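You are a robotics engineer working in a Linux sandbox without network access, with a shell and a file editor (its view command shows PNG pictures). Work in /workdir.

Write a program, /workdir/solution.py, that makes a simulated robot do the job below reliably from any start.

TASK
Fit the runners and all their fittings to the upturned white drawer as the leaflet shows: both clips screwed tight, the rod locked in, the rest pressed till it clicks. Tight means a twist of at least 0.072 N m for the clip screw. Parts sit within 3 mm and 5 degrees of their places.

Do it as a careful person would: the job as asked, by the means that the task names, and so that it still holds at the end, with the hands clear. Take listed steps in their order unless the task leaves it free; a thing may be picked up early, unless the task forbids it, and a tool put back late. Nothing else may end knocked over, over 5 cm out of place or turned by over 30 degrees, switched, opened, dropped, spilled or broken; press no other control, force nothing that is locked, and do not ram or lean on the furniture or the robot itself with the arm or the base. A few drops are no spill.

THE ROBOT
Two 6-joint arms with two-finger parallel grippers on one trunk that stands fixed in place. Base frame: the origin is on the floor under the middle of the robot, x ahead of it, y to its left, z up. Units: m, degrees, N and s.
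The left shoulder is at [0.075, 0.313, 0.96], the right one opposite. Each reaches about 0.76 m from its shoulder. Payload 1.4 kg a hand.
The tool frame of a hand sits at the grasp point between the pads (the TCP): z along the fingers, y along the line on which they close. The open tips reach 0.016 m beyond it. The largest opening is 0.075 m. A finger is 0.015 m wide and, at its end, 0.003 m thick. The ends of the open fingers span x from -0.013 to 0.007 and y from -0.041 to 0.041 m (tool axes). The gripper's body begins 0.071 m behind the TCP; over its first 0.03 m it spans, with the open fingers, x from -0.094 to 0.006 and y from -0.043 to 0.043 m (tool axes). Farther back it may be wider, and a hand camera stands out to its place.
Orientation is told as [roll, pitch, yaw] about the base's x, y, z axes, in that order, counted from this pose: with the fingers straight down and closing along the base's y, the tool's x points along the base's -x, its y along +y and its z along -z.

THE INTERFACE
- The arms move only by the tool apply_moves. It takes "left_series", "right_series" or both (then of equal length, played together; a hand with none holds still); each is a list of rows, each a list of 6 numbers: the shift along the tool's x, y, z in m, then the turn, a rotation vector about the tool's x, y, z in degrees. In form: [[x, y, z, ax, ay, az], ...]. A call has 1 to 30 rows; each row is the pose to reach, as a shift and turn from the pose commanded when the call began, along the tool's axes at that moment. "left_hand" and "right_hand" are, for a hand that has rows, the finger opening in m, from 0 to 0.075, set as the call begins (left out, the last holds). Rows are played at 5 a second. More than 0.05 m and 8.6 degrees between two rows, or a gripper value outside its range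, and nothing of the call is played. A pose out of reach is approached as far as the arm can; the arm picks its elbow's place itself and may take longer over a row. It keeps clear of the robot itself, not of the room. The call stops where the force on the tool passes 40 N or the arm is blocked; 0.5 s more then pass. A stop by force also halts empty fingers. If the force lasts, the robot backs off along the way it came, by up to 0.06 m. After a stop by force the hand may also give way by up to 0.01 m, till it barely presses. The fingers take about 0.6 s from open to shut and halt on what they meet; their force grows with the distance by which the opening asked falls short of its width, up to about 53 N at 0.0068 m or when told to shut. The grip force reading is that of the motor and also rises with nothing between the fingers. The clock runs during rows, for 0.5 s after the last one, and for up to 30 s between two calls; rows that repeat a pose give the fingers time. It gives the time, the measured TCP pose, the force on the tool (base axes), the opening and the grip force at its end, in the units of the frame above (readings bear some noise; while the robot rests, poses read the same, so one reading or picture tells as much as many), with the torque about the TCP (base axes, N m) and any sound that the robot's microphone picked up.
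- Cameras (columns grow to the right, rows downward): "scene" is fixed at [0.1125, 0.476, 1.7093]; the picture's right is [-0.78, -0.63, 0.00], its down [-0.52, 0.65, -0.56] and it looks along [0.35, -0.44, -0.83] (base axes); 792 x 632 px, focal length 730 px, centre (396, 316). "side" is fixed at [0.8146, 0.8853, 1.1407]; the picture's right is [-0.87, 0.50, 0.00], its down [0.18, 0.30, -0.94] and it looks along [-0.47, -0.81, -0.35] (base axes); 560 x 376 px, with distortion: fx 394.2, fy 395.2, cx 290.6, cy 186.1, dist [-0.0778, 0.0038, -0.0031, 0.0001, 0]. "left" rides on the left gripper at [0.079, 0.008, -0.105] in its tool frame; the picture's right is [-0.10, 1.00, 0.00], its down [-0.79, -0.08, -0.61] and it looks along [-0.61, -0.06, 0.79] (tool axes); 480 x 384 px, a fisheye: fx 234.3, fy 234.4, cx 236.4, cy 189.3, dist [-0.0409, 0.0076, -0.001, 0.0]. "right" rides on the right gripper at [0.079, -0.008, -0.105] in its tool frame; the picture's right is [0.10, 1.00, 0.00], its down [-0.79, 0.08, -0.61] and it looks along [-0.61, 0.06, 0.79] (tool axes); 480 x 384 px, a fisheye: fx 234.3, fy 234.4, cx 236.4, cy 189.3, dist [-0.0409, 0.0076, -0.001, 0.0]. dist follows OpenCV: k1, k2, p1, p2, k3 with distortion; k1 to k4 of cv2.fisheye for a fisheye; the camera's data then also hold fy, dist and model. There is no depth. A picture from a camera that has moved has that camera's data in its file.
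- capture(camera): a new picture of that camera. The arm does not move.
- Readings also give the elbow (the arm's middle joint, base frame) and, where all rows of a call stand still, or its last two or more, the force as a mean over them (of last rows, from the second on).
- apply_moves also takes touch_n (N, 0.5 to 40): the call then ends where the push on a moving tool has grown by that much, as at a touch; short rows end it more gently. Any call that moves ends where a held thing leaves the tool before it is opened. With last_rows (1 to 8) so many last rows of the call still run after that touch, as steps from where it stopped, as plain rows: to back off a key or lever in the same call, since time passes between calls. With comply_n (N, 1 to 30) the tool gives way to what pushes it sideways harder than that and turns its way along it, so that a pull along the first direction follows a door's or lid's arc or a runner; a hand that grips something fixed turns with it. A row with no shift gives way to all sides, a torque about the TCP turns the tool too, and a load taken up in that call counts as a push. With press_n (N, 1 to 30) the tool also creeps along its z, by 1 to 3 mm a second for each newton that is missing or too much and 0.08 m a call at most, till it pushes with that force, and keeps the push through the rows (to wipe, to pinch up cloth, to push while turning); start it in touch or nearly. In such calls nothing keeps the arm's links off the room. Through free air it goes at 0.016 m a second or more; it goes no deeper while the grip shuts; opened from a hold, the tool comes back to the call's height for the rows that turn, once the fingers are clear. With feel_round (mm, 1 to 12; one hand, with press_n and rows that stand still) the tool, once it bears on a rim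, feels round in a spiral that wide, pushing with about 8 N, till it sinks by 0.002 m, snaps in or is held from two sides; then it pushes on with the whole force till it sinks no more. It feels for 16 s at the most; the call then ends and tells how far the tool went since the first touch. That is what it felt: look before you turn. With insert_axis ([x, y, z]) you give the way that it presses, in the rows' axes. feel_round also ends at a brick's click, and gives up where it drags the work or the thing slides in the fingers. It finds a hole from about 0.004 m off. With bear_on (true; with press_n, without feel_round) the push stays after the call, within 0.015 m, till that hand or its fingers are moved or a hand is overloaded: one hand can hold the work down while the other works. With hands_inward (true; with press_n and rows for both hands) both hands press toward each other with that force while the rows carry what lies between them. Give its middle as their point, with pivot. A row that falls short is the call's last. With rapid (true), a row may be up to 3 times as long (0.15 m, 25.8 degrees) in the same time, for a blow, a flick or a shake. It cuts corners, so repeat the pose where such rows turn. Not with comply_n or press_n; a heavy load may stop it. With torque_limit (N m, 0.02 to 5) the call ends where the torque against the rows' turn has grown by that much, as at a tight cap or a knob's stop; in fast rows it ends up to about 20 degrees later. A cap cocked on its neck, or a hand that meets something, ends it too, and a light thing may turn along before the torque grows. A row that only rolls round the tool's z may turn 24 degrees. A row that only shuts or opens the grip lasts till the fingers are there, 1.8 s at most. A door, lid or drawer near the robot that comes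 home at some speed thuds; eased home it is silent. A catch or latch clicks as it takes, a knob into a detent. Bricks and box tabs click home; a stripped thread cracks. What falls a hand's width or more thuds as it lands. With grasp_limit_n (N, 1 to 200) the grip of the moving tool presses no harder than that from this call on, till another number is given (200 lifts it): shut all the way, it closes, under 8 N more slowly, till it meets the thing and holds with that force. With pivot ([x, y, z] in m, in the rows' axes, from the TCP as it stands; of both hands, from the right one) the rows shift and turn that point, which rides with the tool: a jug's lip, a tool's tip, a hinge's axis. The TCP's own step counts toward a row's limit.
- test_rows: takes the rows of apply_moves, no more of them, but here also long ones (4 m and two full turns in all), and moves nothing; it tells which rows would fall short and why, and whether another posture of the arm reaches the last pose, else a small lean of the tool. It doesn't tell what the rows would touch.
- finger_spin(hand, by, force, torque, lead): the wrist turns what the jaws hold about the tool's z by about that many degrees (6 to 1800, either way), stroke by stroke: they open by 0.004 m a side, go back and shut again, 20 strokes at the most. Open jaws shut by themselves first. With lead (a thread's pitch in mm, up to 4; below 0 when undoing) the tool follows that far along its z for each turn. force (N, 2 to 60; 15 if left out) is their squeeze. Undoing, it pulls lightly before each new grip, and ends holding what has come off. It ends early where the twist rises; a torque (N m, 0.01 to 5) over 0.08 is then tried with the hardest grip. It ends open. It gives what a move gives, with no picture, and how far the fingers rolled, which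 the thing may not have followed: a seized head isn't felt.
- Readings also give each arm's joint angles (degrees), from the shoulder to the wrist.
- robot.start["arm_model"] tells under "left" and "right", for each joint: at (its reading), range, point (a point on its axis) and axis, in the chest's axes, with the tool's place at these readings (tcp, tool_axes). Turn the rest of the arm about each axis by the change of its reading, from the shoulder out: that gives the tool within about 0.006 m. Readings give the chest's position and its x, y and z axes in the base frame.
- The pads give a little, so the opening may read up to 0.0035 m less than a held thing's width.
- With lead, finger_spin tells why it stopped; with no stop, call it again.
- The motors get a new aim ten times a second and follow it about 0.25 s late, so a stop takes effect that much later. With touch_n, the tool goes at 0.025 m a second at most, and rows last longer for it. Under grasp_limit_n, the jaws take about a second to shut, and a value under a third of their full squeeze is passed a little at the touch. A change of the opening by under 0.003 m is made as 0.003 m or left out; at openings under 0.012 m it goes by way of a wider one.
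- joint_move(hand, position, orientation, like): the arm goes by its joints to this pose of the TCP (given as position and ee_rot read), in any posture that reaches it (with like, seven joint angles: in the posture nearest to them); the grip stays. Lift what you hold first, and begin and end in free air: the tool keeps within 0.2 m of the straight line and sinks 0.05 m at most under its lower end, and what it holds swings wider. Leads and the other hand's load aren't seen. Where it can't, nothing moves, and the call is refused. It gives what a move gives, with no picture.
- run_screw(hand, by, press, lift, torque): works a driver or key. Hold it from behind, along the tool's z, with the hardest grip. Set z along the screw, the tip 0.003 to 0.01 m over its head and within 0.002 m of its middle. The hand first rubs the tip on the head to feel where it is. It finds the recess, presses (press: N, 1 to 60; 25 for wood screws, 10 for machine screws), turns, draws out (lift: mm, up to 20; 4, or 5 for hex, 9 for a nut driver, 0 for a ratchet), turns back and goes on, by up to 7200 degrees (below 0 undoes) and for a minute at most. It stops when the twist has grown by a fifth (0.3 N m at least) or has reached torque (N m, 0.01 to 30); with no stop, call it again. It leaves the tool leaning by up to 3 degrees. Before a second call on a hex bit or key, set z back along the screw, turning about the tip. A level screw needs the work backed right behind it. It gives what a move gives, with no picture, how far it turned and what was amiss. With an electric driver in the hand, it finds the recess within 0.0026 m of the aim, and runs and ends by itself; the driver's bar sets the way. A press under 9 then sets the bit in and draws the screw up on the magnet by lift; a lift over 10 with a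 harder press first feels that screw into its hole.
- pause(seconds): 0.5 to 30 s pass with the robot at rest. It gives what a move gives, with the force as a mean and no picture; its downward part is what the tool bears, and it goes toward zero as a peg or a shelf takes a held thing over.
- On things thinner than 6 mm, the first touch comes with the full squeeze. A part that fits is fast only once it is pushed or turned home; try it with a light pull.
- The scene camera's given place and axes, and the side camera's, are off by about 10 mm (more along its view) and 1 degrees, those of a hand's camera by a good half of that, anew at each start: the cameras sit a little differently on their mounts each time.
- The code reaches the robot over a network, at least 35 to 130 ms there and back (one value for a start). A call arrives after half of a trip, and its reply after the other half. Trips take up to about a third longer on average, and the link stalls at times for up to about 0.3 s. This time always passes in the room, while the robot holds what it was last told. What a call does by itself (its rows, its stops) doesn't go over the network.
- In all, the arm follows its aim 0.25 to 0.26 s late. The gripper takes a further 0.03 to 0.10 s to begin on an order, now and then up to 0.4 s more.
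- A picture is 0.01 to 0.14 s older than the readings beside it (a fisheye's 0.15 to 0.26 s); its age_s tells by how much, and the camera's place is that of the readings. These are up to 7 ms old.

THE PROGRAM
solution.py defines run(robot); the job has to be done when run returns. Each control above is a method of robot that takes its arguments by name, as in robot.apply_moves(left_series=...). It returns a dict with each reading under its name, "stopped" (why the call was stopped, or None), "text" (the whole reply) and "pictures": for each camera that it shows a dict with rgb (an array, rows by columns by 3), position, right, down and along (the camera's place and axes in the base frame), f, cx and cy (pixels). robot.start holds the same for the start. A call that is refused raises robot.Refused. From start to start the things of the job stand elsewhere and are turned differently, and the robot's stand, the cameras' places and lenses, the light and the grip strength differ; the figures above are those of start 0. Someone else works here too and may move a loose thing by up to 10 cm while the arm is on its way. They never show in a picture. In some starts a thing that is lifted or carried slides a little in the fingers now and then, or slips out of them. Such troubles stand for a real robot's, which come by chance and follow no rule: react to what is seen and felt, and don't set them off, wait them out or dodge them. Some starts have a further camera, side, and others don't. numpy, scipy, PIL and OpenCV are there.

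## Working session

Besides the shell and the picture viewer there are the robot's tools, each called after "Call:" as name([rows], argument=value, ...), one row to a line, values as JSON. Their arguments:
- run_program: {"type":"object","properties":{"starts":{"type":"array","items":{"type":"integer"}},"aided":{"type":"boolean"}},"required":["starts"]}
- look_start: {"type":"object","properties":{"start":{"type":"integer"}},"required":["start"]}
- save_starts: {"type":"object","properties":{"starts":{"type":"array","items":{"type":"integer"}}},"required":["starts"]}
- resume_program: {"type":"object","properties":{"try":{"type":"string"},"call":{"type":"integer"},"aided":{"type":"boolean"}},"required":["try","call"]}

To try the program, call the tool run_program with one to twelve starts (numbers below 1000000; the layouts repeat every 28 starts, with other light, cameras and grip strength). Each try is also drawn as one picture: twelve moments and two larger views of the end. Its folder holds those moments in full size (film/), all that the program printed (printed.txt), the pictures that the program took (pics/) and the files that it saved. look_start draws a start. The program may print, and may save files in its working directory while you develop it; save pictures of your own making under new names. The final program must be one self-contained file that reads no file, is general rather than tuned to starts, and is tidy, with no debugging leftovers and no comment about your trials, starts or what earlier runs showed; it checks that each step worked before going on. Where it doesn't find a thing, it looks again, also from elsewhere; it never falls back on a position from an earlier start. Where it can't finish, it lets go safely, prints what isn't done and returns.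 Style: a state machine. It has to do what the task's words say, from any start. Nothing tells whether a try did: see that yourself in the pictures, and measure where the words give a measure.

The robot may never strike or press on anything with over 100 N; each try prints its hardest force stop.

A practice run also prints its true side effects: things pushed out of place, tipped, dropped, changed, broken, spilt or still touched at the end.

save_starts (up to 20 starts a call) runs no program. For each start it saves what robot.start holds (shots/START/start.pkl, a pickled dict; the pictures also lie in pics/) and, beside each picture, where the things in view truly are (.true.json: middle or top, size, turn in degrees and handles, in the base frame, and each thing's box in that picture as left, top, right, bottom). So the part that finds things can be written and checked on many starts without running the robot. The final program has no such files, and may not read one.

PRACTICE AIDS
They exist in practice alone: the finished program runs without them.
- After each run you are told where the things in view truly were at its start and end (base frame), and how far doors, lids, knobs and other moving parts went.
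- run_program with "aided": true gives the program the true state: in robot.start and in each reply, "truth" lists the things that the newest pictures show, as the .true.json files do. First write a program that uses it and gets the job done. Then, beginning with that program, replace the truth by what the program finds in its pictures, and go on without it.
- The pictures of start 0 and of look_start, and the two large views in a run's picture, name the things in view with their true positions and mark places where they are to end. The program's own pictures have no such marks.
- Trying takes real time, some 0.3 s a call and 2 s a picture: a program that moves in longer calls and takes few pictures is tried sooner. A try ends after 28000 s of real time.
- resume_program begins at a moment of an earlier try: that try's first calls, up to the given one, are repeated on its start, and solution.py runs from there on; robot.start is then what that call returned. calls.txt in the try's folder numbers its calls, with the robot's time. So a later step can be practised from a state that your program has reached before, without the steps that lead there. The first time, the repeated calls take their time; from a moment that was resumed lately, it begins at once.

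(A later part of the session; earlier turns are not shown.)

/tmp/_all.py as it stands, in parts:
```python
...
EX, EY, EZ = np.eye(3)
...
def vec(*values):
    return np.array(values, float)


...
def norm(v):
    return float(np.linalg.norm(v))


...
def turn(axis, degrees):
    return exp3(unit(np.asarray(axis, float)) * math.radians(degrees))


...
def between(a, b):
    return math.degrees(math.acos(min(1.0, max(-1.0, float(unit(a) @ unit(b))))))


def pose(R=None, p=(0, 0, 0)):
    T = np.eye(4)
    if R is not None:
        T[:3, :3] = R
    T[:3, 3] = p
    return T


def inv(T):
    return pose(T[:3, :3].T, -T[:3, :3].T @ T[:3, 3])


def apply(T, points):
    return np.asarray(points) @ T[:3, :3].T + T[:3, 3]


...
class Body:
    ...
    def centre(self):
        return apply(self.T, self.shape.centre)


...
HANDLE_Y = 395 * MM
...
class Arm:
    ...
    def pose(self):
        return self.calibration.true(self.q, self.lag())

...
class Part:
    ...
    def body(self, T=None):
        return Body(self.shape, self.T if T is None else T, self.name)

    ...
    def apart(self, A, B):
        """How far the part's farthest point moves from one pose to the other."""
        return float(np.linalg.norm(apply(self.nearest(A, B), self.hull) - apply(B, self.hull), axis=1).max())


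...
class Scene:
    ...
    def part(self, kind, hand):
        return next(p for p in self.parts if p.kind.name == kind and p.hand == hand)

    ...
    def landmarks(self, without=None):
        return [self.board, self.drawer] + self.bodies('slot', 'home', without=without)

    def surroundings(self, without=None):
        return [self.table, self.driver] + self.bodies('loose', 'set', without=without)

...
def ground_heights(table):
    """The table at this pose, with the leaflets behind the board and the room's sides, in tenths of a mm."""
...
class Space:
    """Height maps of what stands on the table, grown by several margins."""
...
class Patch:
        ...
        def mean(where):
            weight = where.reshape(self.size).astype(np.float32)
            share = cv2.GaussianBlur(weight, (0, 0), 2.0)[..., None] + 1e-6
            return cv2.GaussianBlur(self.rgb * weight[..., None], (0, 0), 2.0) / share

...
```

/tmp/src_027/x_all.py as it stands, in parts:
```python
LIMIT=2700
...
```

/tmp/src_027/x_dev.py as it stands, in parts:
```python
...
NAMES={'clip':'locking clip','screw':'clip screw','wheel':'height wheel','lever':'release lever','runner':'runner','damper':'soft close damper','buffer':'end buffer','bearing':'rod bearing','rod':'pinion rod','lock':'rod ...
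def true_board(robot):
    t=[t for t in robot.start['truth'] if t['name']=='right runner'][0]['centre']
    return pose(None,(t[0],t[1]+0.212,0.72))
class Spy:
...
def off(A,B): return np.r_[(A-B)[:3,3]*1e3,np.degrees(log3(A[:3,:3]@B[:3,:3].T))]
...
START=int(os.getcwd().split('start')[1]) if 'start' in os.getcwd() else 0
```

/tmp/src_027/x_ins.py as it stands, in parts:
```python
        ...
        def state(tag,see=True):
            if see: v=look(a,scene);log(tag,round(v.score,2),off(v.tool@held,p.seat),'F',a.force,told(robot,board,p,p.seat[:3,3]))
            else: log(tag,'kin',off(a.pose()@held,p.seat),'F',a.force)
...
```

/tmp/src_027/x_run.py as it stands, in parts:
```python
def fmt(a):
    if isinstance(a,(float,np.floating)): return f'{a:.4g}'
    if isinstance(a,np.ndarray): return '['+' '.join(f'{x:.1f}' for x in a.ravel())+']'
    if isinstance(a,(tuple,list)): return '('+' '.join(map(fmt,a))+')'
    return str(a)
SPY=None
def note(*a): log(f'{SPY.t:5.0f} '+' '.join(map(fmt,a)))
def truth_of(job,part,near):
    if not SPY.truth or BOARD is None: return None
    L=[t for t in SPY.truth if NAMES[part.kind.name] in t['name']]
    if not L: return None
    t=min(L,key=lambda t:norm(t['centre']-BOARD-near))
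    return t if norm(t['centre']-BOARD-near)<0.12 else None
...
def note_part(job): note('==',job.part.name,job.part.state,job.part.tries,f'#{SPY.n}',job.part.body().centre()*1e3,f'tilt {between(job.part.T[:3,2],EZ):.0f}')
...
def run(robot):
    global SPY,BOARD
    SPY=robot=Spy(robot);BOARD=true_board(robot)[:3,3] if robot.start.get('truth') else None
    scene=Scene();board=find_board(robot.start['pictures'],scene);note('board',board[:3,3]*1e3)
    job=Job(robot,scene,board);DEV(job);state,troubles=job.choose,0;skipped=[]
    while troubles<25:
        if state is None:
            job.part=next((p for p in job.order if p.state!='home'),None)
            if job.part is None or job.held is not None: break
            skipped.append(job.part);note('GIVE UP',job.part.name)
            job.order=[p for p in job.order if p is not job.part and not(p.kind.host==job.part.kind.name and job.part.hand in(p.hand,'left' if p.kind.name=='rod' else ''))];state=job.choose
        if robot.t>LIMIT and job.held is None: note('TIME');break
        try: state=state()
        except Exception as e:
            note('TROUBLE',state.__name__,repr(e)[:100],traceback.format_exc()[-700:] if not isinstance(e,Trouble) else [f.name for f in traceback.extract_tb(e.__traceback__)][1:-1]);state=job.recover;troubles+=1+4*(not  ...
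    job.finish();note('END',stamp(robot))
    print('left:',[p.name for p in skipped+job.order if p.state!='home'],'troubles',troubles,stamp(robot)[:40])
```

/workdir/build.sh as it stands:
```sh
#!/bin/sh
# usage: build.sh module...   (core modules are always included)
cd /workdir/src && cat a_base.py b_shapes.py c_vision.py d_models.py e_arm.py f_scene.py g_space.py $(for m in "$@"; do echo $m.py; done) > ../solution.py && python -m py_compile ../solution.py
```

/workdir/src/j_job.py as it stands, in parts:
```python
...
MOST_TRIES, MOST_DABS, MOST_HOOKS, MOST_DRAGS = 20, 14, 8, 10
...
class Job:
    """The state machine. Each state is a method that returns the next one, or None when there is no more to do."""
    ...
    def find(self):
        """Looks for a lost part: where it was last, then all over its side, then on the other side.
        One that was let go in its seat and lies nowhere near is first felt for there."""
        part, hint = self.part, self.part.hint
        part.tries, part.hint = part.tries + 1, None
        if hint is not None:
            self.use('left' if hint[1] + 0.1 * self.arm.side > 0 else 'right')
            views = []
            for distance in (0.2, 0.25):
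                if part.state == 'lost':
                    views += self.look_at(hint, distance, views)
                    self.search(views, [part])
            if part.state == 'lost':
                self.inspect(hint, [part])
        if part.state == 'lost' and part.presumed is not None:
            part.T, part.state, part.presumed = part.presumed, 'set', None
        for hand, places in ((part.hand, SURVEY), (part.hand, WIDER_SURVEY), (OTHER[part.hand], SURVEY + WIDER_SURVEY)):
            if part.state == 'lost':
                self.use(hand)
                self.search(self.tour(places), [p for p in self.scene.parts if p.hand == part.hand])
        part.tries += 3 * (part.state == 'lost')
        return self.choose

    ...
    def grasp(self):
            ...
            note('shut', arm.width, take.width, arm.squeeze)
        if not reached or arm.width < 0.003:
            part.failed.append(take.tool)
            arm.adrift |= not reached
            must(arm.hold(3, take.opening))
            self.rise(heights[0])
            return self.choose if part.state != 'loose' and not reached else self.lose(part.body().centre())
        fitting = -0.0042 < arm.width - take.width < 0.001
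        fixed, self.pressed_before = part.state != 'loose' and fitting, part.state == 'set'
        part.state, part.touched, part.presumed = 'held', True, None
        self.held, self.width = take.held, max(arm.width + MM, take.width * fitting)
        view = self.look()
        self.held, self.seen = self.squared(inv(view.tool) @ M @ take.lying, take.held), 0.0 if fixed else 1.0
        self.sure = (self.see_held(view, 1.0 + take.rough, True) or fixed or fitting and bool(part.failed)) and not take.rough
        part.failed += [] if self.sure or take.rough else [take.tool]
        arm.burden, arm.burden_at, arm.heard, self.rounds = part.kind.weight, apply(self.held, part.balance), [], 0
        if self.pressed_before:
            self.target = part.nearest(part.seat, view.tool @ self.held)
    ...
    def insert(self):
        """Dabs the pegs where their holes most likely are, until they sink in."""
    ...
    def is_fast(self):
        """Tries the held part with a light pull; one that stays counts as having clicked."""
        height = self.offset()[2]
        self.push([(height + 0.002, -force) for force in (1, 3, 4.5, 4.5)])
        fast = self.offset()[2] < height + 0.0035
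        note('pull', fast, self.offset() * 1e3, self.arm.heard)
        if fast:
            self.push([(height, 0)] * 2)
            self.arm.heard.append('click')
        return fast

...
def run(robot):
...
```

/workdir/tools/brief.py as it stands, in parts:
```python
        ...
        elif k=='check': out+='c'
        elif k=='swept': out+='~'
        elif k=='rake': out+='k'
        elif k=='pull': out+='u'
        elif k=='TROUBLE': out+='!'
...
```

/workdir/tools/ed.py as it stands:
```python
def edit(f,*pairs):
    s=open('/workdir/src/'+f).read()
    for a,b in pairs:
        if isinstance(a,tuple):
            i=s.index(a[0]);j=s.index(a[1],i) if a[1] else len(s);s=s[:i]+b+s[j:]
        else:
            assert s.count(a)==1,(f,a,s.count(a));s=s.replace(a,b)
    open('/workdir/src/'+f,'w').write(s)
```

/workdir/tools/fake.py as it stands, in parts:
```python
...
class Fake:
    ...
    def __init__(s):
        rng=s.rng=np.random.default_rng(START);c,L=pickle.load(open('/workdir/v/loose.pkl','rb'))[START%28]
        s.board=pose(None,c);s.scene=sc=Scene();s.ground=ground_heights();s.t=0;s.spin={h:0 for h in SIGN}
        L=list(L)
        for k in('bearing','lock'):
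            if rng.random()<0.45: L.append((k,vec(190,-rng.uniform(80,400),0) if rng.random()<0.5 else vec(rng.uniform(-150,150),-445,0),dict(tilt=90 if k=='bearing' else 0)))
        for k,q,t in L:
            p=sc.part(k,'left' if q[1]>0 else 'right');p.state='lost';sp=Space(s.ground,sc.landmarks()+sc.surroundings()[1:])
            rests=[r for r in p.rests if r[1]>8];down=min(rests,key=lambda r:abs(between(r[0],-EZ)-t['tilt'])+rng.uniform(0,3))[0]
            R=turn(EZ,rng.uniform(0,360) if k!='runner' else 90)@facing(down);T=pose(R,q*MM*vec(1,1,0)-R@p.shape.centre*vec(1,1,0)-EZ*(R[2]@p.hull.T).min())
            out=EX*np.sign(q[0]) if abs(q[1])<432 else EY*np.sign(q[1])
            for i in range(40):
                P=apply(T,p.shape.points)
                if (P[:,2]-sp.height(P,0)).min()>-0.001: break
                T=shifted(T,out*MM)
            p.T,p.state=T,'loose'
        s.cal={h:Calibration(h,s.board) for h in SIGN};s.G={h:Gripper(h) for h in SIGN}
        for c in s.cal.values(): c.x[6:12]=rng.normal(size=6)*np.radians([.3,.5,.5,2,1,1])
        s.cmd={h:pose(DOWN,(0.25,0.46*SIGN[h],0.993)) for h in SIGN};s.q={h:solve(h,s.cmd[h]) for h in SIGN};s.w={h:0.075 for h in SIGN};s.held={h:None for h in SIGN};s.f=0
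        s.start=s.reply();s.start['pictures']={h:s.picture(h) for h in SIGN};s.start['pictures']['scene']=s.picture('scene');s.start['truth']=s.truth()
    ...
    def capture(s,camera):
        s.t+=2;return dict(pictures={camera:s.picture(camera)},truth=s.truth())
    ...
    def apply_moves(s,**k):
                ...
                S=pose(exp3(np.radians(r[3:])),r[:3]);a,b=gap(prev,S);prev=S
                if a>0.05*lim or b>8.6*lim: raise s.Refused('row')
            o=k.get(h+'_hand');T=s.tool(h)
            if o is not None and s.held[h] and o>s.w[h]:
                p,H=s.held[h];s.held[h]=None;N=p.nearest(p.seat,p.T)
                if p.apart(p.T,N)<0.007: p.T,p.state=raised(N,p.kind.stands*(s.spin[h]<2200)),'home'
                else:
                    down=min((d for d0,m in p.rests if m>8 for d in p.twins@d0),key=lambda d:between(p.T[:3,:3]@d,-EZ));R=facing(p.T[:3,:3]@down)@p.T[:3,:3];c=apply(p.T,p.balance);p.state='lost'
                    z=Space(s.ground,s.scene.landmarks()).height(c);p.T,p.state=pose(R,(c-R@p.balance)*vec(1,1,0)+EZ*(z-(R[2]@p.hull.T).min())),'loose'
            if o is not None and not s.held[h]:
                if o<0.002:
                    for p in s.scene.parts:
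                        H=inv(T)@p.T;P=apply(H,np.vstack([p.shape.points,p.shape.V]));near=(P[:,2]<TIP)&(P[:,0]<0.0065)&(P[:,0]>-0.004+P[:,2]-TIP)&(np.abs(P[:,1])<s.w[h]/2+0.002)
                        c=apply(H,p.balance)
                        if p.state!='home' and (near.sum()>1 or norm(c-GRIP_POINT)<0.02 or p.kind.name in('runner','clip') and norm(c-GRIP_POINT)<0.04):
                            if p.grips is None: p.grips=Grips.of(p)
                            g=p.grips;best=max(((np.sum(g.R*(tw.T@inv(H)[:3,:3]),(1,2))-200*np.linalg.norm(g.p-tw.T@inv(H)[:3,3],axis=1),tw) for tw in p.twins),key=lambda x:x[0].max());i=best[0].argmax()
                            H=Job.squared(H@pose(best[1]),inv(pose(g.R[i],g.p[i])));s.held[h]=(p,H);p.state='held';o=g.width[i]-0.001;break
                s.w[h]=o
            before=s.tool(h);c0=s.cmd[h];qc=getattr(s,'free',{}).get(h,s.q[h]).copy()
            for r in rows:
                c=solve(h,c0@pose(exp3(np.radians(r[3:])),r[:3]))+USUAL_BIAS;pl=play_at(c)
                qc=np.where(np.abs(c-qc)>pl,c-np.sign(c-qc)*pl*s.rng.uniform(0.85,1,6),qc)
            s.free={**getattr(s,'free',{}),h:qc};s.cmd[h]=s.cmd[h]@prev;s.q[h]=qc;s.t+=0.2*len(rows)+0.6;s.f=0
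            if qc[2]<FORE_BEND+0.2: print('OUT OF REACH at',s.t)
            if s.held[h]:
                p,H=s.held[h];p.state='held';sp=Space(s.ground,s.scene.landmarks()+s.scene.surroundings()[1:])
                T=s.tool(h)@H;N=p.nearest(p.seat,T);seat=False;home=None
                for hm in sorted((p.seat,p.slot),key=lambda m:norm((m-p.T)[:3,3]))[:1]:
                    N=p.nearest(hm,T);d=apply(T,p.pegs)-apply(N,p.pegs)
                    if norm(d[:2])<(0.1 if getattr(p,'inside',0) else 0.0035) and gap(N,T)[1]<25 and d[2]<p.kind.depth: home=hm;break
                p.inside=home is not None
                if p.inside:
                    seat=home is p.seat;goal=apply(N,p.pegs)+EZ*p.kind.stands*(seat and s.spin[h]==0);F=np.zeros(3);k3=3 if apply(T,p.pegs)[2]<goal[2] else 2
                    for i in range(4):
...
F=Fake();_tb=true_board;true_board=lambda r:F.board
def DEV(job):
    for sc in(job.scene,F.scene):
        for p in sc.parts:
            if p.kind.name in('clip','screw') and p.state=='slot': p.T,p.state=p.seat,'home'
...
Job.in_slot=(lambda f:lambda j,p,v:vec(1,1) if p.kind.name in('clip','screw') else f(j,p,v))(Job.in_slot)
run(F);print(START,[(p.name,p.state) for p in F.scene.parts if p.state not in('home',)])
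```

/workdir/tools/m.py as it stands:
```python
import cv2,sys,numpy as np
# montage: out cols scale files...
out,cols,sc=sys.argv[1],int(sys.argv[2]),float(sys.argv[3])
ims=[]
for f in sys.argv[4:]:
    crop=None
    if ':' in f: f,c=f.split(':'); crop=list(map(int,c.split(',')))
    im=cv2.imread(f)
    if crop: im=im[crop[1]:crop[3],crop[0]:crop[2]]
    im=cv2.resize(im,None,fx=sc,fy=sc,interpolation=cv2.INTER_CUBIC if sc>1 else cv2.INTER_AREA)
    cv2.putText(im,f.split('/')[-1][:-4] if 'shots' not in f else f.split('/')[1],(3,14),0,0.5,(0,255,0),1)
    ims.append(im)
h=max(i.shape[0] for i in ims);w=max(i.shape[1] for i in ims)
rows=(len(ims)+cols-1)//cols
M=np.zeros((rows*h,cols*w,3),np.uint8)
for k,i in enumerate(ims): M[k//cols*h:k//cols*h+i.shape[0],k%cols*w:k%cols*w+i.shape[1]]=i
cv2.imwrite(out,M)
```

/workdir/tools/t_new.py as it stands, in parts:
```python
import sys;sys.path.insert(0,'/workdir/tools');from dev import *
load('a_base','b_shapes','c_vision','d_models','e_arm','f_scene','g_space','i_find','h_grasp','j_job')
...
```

```bash
cd /workdir && export OMP_NUM_THREADS=1 && cat > /tmp/e3.py <<'E'
import sys;sys.path.insert(0,'/workdir/tools')
from ed import edit
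edit('x_run.py',
(("def truth_of(","VIEWS="),'''def truths():
    B=inv(BOARD);return [dict(t,centre=apply(B,t['centre'])) for t in SPY.truth]
def truth_of(job,part,near):
    if not SPY.truth or BOARD is None: return None
    L=[t for t in truths() if NAMES[part.kind.name] in t['name']]
    if not L: return None
    t=min(L,key=lambda t:norm(t['centre']-near))
    return t if norm(t['centre']-near)<0.12 else None
def told(job,part,near):
    t=truth_of(job,part,near)
    return '' if t is None else 'TRUE'+fmt((t['centre']*1e3,t['yaw'],t['tilt']))
def told_off(job,part,T):
    c=part.body(T).centre();t=truth_of(job,part,c)
    return f'tilt {between(T[:3,2],EZ):.0f}'+('' if t is None else f"/{t['tilt']} ERR"+fmt((c-t['centre'])*1e3))
def note_board(job,M):
    global BOARD
    if BOARD is not None:
        SPY.capture(camera='scene');A,B=[],[]
        for p in job.scene.parts:
            if p.state in('slot','home'):
                c=p.body().centre();guess=apply(BOARD0@inv(job.scene.table.T),c)
                L=[t['centre'] for t in SPY.truth if NAMES[p.kind.name] in t['name'] and norm(t['centre']-guess)<0.03]
                if len(L)==1: A.append(c[:2]);B.append(L[0][:2])
        if len(A)>2:
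            A,B=np.array(A),np.array(B);a,b=A-A.mean(0),B-B.mean(0);R=turn(EZ,math.degrees(math.atan2((a[:,0]*b[:,1]-a[:,1]*b[:,0]).sum(),(a*b).sum())))
            BOARD=pose(R,np.r_[B.mean(0)-R[:2,:2]@A.mean(0),.72])
    ends=lambda T:vec(*[apply(T,HANDLE_Y*s*EY)[0] for s in(1,-1)],T[1,3])*1e3
    note('moved',ends(inv(job.scene.table.T)),'' if BOARD is None else ('TRUE',ends(inv(BOARD0)@BOARD)),'corr',off(M,np.eye(4)))
'''),
("    global SPY,BOARD\n    SPY=robot=Spy(robot);BOARD=true_board(robot)[:3,3] if","    global SPY,BOARD,BOARD0\n    SPY=robot=Spy(robot);BOARD=BOARD0=true_board(robot) if"),
(("        if state is None:","        try: state=state()"),'''        if state is None: break
        if state==job.restore:
            p=next((p for p in job.order if p.state!='home'),None)
            if p is not None and p.tries>MOST_TRIES and robot.t<LIMIT:
                skipped.append(p);note('GIVE UP',p.name)
                job.order=[o for o in job.order if o is not p and not(o.kind.host==p.kind.name and p.hand in(o.hand,'left' if o.kind.name=='rod' else ''))];state=job.choose
        if robot.t>LIMIT and job.held is None and state==job.choose and not late:
            note('TIME');late=True;skipped+=job.order;job.order=[];job.unsurveyed=[]
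        if robot.t>LIMIT+400: break
'''),
("skipped=[]\n","skipped=[];late=False\n"),
)
open('/workdir/src/x_park.py','w').write('''LIMIT=900
def DEV(job):
    if START>1000:
        job.order=[p for p in job.order if p.kind.name in('clip','screw')];return
    every,done=list(job.order),set()
    def choose(job):
        job.parking=True
        if job.unsurveyed: return job.survey
        if not job.order: return job.restore
        for p in every:
            if p.state=='lost' and p.tries<6: job.part=p;note_part(job);return job.find
        for p in every:
            c=p.body().centre()
            if p.state=='loose' and c[2]<0.017 and abs(c[0])>0.175 and p.tries<8: job.part=p;note_part(job);return job.take
        return job.restore
    Job.choose=choose
''')
s=open('/workdir/tools/brief.py').read().replace("elif k=='swept': out+='~'\n        elif k=='rake': out+='k'\n        elif k=='pull': out+='u'","elif k=='hook': out+='k'\n        elif k=='drag': out+='D'\n        elif k=='fast': out+='u'")
open('/workdir/tools/brief.py','w').write(s)
edit('j_job.py',("note('pull', fast","note('fast', fast"))
E
python /tmp/e3.py; grep -n "def true_board" -A3 src/x_dev.py; sh build.sh i_find h_grasp j_job x_dev x_run x_park && python - <<'E'
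import re
s=open('/workdir/tools/fake.py').read()
s=s.replace("s.ground=ground_heights();","").replace("Space(s.ground,sc.landmarks()+sc.surroundings()[1:])","Space(sc)").replace("Space(s.ground,s.scene.landmarks()).height","Space(s.scene).height").replace("Space(s.ground,s.scene.landmarks()+s.scene.surroundings()[1:])","Space(s.scene)")
s=s[:s.index("def DEV(job):")]+"run(F);print(START,[(p.name,p.state) for p in F.scene.parts if p.state not in('home',)])\n"
open('/workdir/tools/fake.py','w').write(s)
E
(timeout 280 python tools/fake.py 21 > /tmp/f1.txt 2>&1 &); timeout 280 python tools/fake.py 1124 > /tmp/f2.txt 2>&1; tail -3 /tmp/f1.txt /tmp/f2.txt; grep -v "view\|cover\| go " fake/f_start21/log.txt | cut -c1-170 | tail -30;  grep -v "view\|cover\| go " fake/f_start1124/log.txt | cut -c1-170 | tail -12
```

```text
7:def true_board(robot):
8-    t=[t for t in robot.start['truth'] if t['name']=='right runner'][0]['centre']
9-    return pose(None,(t[0],t[1]+0.212,0.72))
10-class Spy:
  211 take NONE
  211 drag left -0.055 lean40c cz0.0 [-63.7 395.0 34.7]
  223 reach 0 [-0.3 0.3 -0.3] [-0.3 0.3 -0.3] [0.3 1.1 2.1 0.0 -0.1 0.7]
  224 TROUBLE drag Trouble() (drag)
  229 == left buffer loose 0 #88 [186.0 193.2 7.9] tilt 90
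  229 take NONE
  229 drag left -0.055 lean40c cz0.0 [-63.7 395.0 34.7]
  237 reach 0 [0.5 -0.1 0.6] [0.5 -0.1 0.6] [0.3 1.0 2.0 0.0 -0.0 0.7]
  238 TROUBLE drag Trouble() (drag)
  243 == left buffer loose 0 #95 [186.0 193.2 7.9] tilt 90
  243 take NONE
  243 drag left -0.055 lean40c cz0.0 [-63.7 395.0 34.7]
  251 reach 0 [0.1 -0.0 -0.2] [0.1 -0.0 -0.2] [0.3 1.1 2.0 0.0 -0.0 0.7]
  252 TROUBLE drag Trouble() (drag)
  257 == left buffer loose 0 #102 [186.0 193.2 7.9] tilt 90
  257 take NONE
  257 drag left -0.055 lean40c cz0.0 [-63.7 395.0 34.7]
  265 reach 0 [0.1 0.1 -0.0] [0.1 0.1 -0.0] [0.3 1.1 1.9 -0.0 -0.1 0.7]
  266 TROUBLE drag Trouble() (drag)
  271 == left buffer loose 0 #109 [186.0 193.2 7.9] tilt 90
  271 take NONE
  271 drag left -0.055 lean40c cz0.0 [-63.7 395.0 34.7]
  279 reach 0 [-0.7 -0.2 -0.7] [-0.7 -0.2 -0.7] [0.2 1.2 2.0 -0.0 -0.1 0.7]
  280 TROUBLE drag Trouble() (drag)
  285 == left buffer loose 0 #116 [186.0 193.2 7.9] tilt 90
  285 take NONE
  285 drag left -0.055 lean40c cz0.0 [-63.7 395.0 34.7]
  293 reach 0 [0.4 0.1 0.6] [0.4 0.1 0.6] [0.3 1.1 1.9 0.1 -0.0 0.7]
  294 TROUBLE drag Trouble() (drag)
  299 == left buffer loose 0 #123 [186.0 193.2 7.9] tilt 90
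  853 stroke 0 False 0 0 [6.5 1.7 -0.2] TRUE([-100.0 72.0 95.0] 0 0)
  863 reach 0 [0.0 0.1 0.6] [0.0 0.1 0.6] [0.3 0.9 2.1 0.0 -0.1 0.7]
  864 stroke 0 False 0 0 [6.4 1.8 0.6] TRUE([-100.0 72.0 95.0] 0 0)
  868 == left screw lost 2 #396 [-100.0 72.0 95.0] tilt 0
  886 sighting ((left screw 0.73)) 0.36 tilt 0/0 ERR[-0.0 0.1 0.3]
  886 == left screw loose 3 #404 [-100.0 72.1 95.3] tilt 0
  886 take L 1.7/1.8 w9 o23 lean10c cz-0.0 tip [1.7 0.0 -0.7] c [0.0 1.0 0.0] 
  892 hover 0.68 0.55 [0.0 -0.0 -0.4 -0.1 0.2 -0.1] tilt 0/0 ERR[-0.0 0.0 -0.1]
  897 reach 0 [0.1 0.3 -0.2] [0.1 0.3 -0.2] [0.3 1.0 2.1 0.1 -0.2 0.7]
  899 shut 0 0.008844 0
  903 TIME
  907 END sim 907 calls 411 real 58 cpu 60 rss 305 apply_moves 3 capture 16tail: option used in invalid context -- 3
```

```bash
cd /workdir && export OMP_NUM_THREADS=1 && cat > /tmp/e4.py <<'E'
import sys;sys.path.insert(0,'/workdir/tools')
from ed import edit
edit('j_job.py',
("""        if part.state == 'lost' and part.presumed is not None:
""","""        if part.presumed is not None and (part.state == 'lost' or part.apart(part.T, part.presumed) < 0.005):
"""),
("""fixed, self.pressed_before = part.state != 'loose' and fitting, part.state == 'set'
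""","""fixed, self.pressed_before = part.state != 'loose' and fitting, part.state == 'set' and part.kind.name not in ('clip', 'rod')
"""))
s=open('/workdir/tools/fake.py').read()
s=s.replace("                s.w[h]=o\n","                if o<0.002 and abs(abs(T[1,3])-0.395)<0.012 and s.w[h]>0.02 and T[2,3]>0.02: o=0.02 if h=='left' else 0.046\n                s.w[h]=o\n")
open('/workdir/tools/fake.py','w').write(s)
E
python /tmp/e4.py; sh build.sh i_find h_grasp j_job x_dev x_run x_park; (timeout 200 python tools/fake.py 21 > /tmp/f1.txt 2>&1 &); timeout 200 python tools/fake.py 3 > /tmp/f2.txt 2>&1; cat /tmp/f1.txt /tmp/f2.txt | tail -n 5; grep -v "view\|cover\| go \|sighting\|spot\|pull" fake/f_start21/log.txt | cut -c1-250 | sed -n 8,50p;  grep -h "TROUBLE" fake/f_start{3,21}/log.txt | cut -c1-170 | tail -n 12
```

```text
left: ['left clip', 'right clip', 'right screw', 'left screw', 'left lever', 'left wheel', 'right lever', 'right wheel', 'right runner', 'left runner', 'left damper', 'left buffer', 'right damper', 'right buffer', 'right bearing', 'left bearing', 'rod', 'right lock', 'left lock'] troubles 10 sim 413 calls 173 real 95 cpu 90 rss 330
21 [('left clip', 'slot'), ('right clip', 'slot'), ('left screw', 'slot'), ('right screw', 'slot'), ('left wheel', 'loose'), ('right wheel', 'loose'), ('left lever', 'slot'), ('right lever', 'loose'), ('left runner', 'slot'), ('right runner', 'slot'), ('left damper', 'slot'), ('right damper', 'slot'), ('left buffer', 'loose'), ('right buffer', 'slot'), ('left bearing', 'loose'), ('right bearing', 'slot'), ('rod', 'loose'), ('left lock', 'slot'), ('right lock', 'slot')]
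left: ['left clip', 'right clip', 'right screw', 'left screw', 'left lever', 'left wheel', 'right lever', 'right wheel', 'right runner', 'left runner', 'left damper', 'left buffer', 'right damper', 'right buffer', 'right bearing', 'left bearing', 'rod', 'right lock', 'left lock'] troubles 10 sim 444 calls 181 real 68 cpu 66 rss 293
3 [('left clip', 'loose'), ('right clip', 'slot'), ('left screw', 'slot'), ('right screw', 'slot'), ('left wheel', 'loose'), ('right wheel', 'slot'), ('left lever', 'slot'), ('right lever', 'slot'), ('left runner', 'slot'), ('right runner', 'slot'), ('left damper', 'slot'), ('right damper', 'loose'), ('left buffer', 'loose'), ('right buffer', 'loose'), ('left bearing', 'loose'), ('right bearing', 'loose'), ('rod', 'loose'), ('left lock', 'slot'), ('right lock', 'slot')]
  165 TROUBLE drag Trouble() (drag)
  179 TROUBLE drag Trouble() (drag)
  193 TROUBLE drag Trouble() (drag)
  207 TROUBLE drag Trouble() (drag)
  221 TROUBLE drag Trouble() (drag)
  235 TROUBLE drag Trouble() (drag)
  249 TROUBLE drag Trouble() (drag)
  263 TROUBLE drag Trouble() (drag)
  277 TROUBLE drag Trouble() (drag)
  291 TROUBLE drag Trouble() (drag)grep: fake/f_start21/log.txt: binary file matches
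grep: fake/f_start21/log.txt: binary file matches
```

```bash
cd /workdir && export OMP_NUM_THREADS=1 && pkill -f fake.py; python - <<'E'
s=open('/workdir/tools/fake.py').read()
h="                if o<0.002 and abs(abs(T[1,3])-0.395)<0.012 and s.w[h]>0.02 and T[2,3]>0.02: o=0.02 if h=='left' else 0.046\n"
s=s.replace(h,"").replace("                if o<0.002:\n",h.replace("s.w[h]>0.02","s.w[h]>0.028")+"                if o<0.002:\n")
open('/workdir/tools/fake.py','w').write(s)
E
(timeout 200 python tools/fake.py 21 > /tmp/f1.txt 2>&1 &); timeout 201 python tools/fake.py 3 > /tmp/f2.txt 2>&1; cat /tmp/f1.txt /tmp/f2.txt | tail -n 5 | cut -c1-300; grep -av "view\|cover\| go \|sighting\|spot\|pull" fake/f_start21/log.txt | cut -c1-250 | sed -n 3,30p;  grep -ah -A8 "TROUBLE" fake/f_start{3,21}/log.txt | cut -c1-170 | tail -n 12
```

```text
left: ['left clip', 'right clip', 'right screw', 'left screw', 'left lever', 'left wheel', 'right lever', 'right wheel', 'right runner', 'left runner', 'left damper', 'left buffer', 'right damper', 'right buffer', 'right bearing', 'left bearing', 'rod', 'right lock', 'left lock'] troubles 0 sim 921 
3 [('left clip', 'loose'), ('right clip', 'slot'), ('left screw', 'slot'), ('right screw', 'slot'), ('left wheel', 'loose'), ('right wheel', 'slot'), ('left lever', 'slot'), ('right lever', 'slot'), ('left runner', 'slot'), ('right runner', 'slot'), ('left damper', 'slot'), ('right damper', 'loose')
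   78 missing (left wheel left buffer left bearing)
  127 == right wheel loose 0 #47 [-189.9 -385.0 10.8] tilt 90
  127 take R 0.4/8.3 w10 o38 lean30c cz0.0 tip [-2.7 2.3 4.9] c [0.0 0.0 1.0] 
  131 hover 0.81 0.99 [0.1 -0.0 -0.1 -0.4 0.1 0.8] tilt 90/90 ERR[0.2 -0.1 -0.1]
  137 reach 0 [0.0 -0.3 0.0] [0.0 -0.3 0.0] [0.2 1.0 2.0 -0.0 0.0 0.8]
  138 shut 0.0088 0.0098 0
  138 held 0.77 0.77 20 [-0.1 -0.1 0.0 0.0 0.0 -0.1] tilt 90/90 ERR[0.2 -0.1 -0.2]
  143 leave (False lean50c cz0.7 [-100.5 -343.4 26.9] tilt 49)
  146 held 0.78 0.78 20 [0.1 -0.0 0.1 -0.0 0.1 -0.1] tilt 49/49 ERR[0.2 0.0 -0.3]
  157 laid [-102.1 -342.0 26.8] TRUE([-102.2 -341.8 26.2] 0 41)
  167 == left buffer loose 0 #64 [186.0 193.2 7.9] tilt 90
  167 take NONE
  167 == left wheel loose 0 #64 [-157.0 444.0 8.1] tilt 41
  167 take L 2.2/2.8 w22 o36 lean28f cz-0.5 tip [-0.5 0.0 5.9] c [0.0 1.0 0.0] 
  175 hover 0.86 1 [-0.1 -0.2 -0.3 0.0 -0.1 -0.5] tilt 41/41 ERR[-0.1 -0.2 -0.4]
  181 reach 0 [-0.6 -0.2 -0.2] [-0.6 -0.2 -0.2] [0.3 1.1 2.1 0.1 -0.0 0.8]
  182 shut 0.02057 0.02157 0
  182 held 0.78 0.78 53 [-0.2 -0.1 -0.0 0.0 -0.2 -0.0] tilt 41/41 ERR[0.0 -0.4 -0.4]
  186 leave (False lean11f cz0.0 [-100.0 343.0 25.1] tilt 41)
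  189 held 0.76 0.76 52 [0.0 -0.0 0.0 0.0 -0.1 0.0] tilt 41/41 ERR[-0.1 -0.3 -0.6]
  201 laid [-101.6 342.0 25.6] TRUE([-101.5 342.2 26.2] 0 41)
  211 == left buffer loose 0 #81 [186.0 193.2 7.9] tilt 90
  211 take NONE
  211 drag left -0.055 lean40c cz0.0 [-63.7 395.0 34.7]
  223 reach 0 [-0.3 0.3 -0.3] [-0.3 0.3 -0.3] [0.3 1.1 2.1 0.0 -0.1 0.7]
  254 moved [-0.4 2.1 1.9] (TRUE [0.0 0.0 -0.0]) corr [41.6 -0.1 -0.0 0.0 0.0 -5.2]
  254 == left wheel lost 1 #107 [-101.5 342.2 26.3] tilt 41
  269 == right lever lost 0 #113 [-137.0 -452.9 6.9] tilt 90
```

```bash
cd /workdir && pkill -f fake.py; sed -i 's/LIMIT=900/LIMIT=750/' src/x_park.py && sh build.sh i_find h_grasp j_job x_dev x_run x_park
```

```text
(no output)
```

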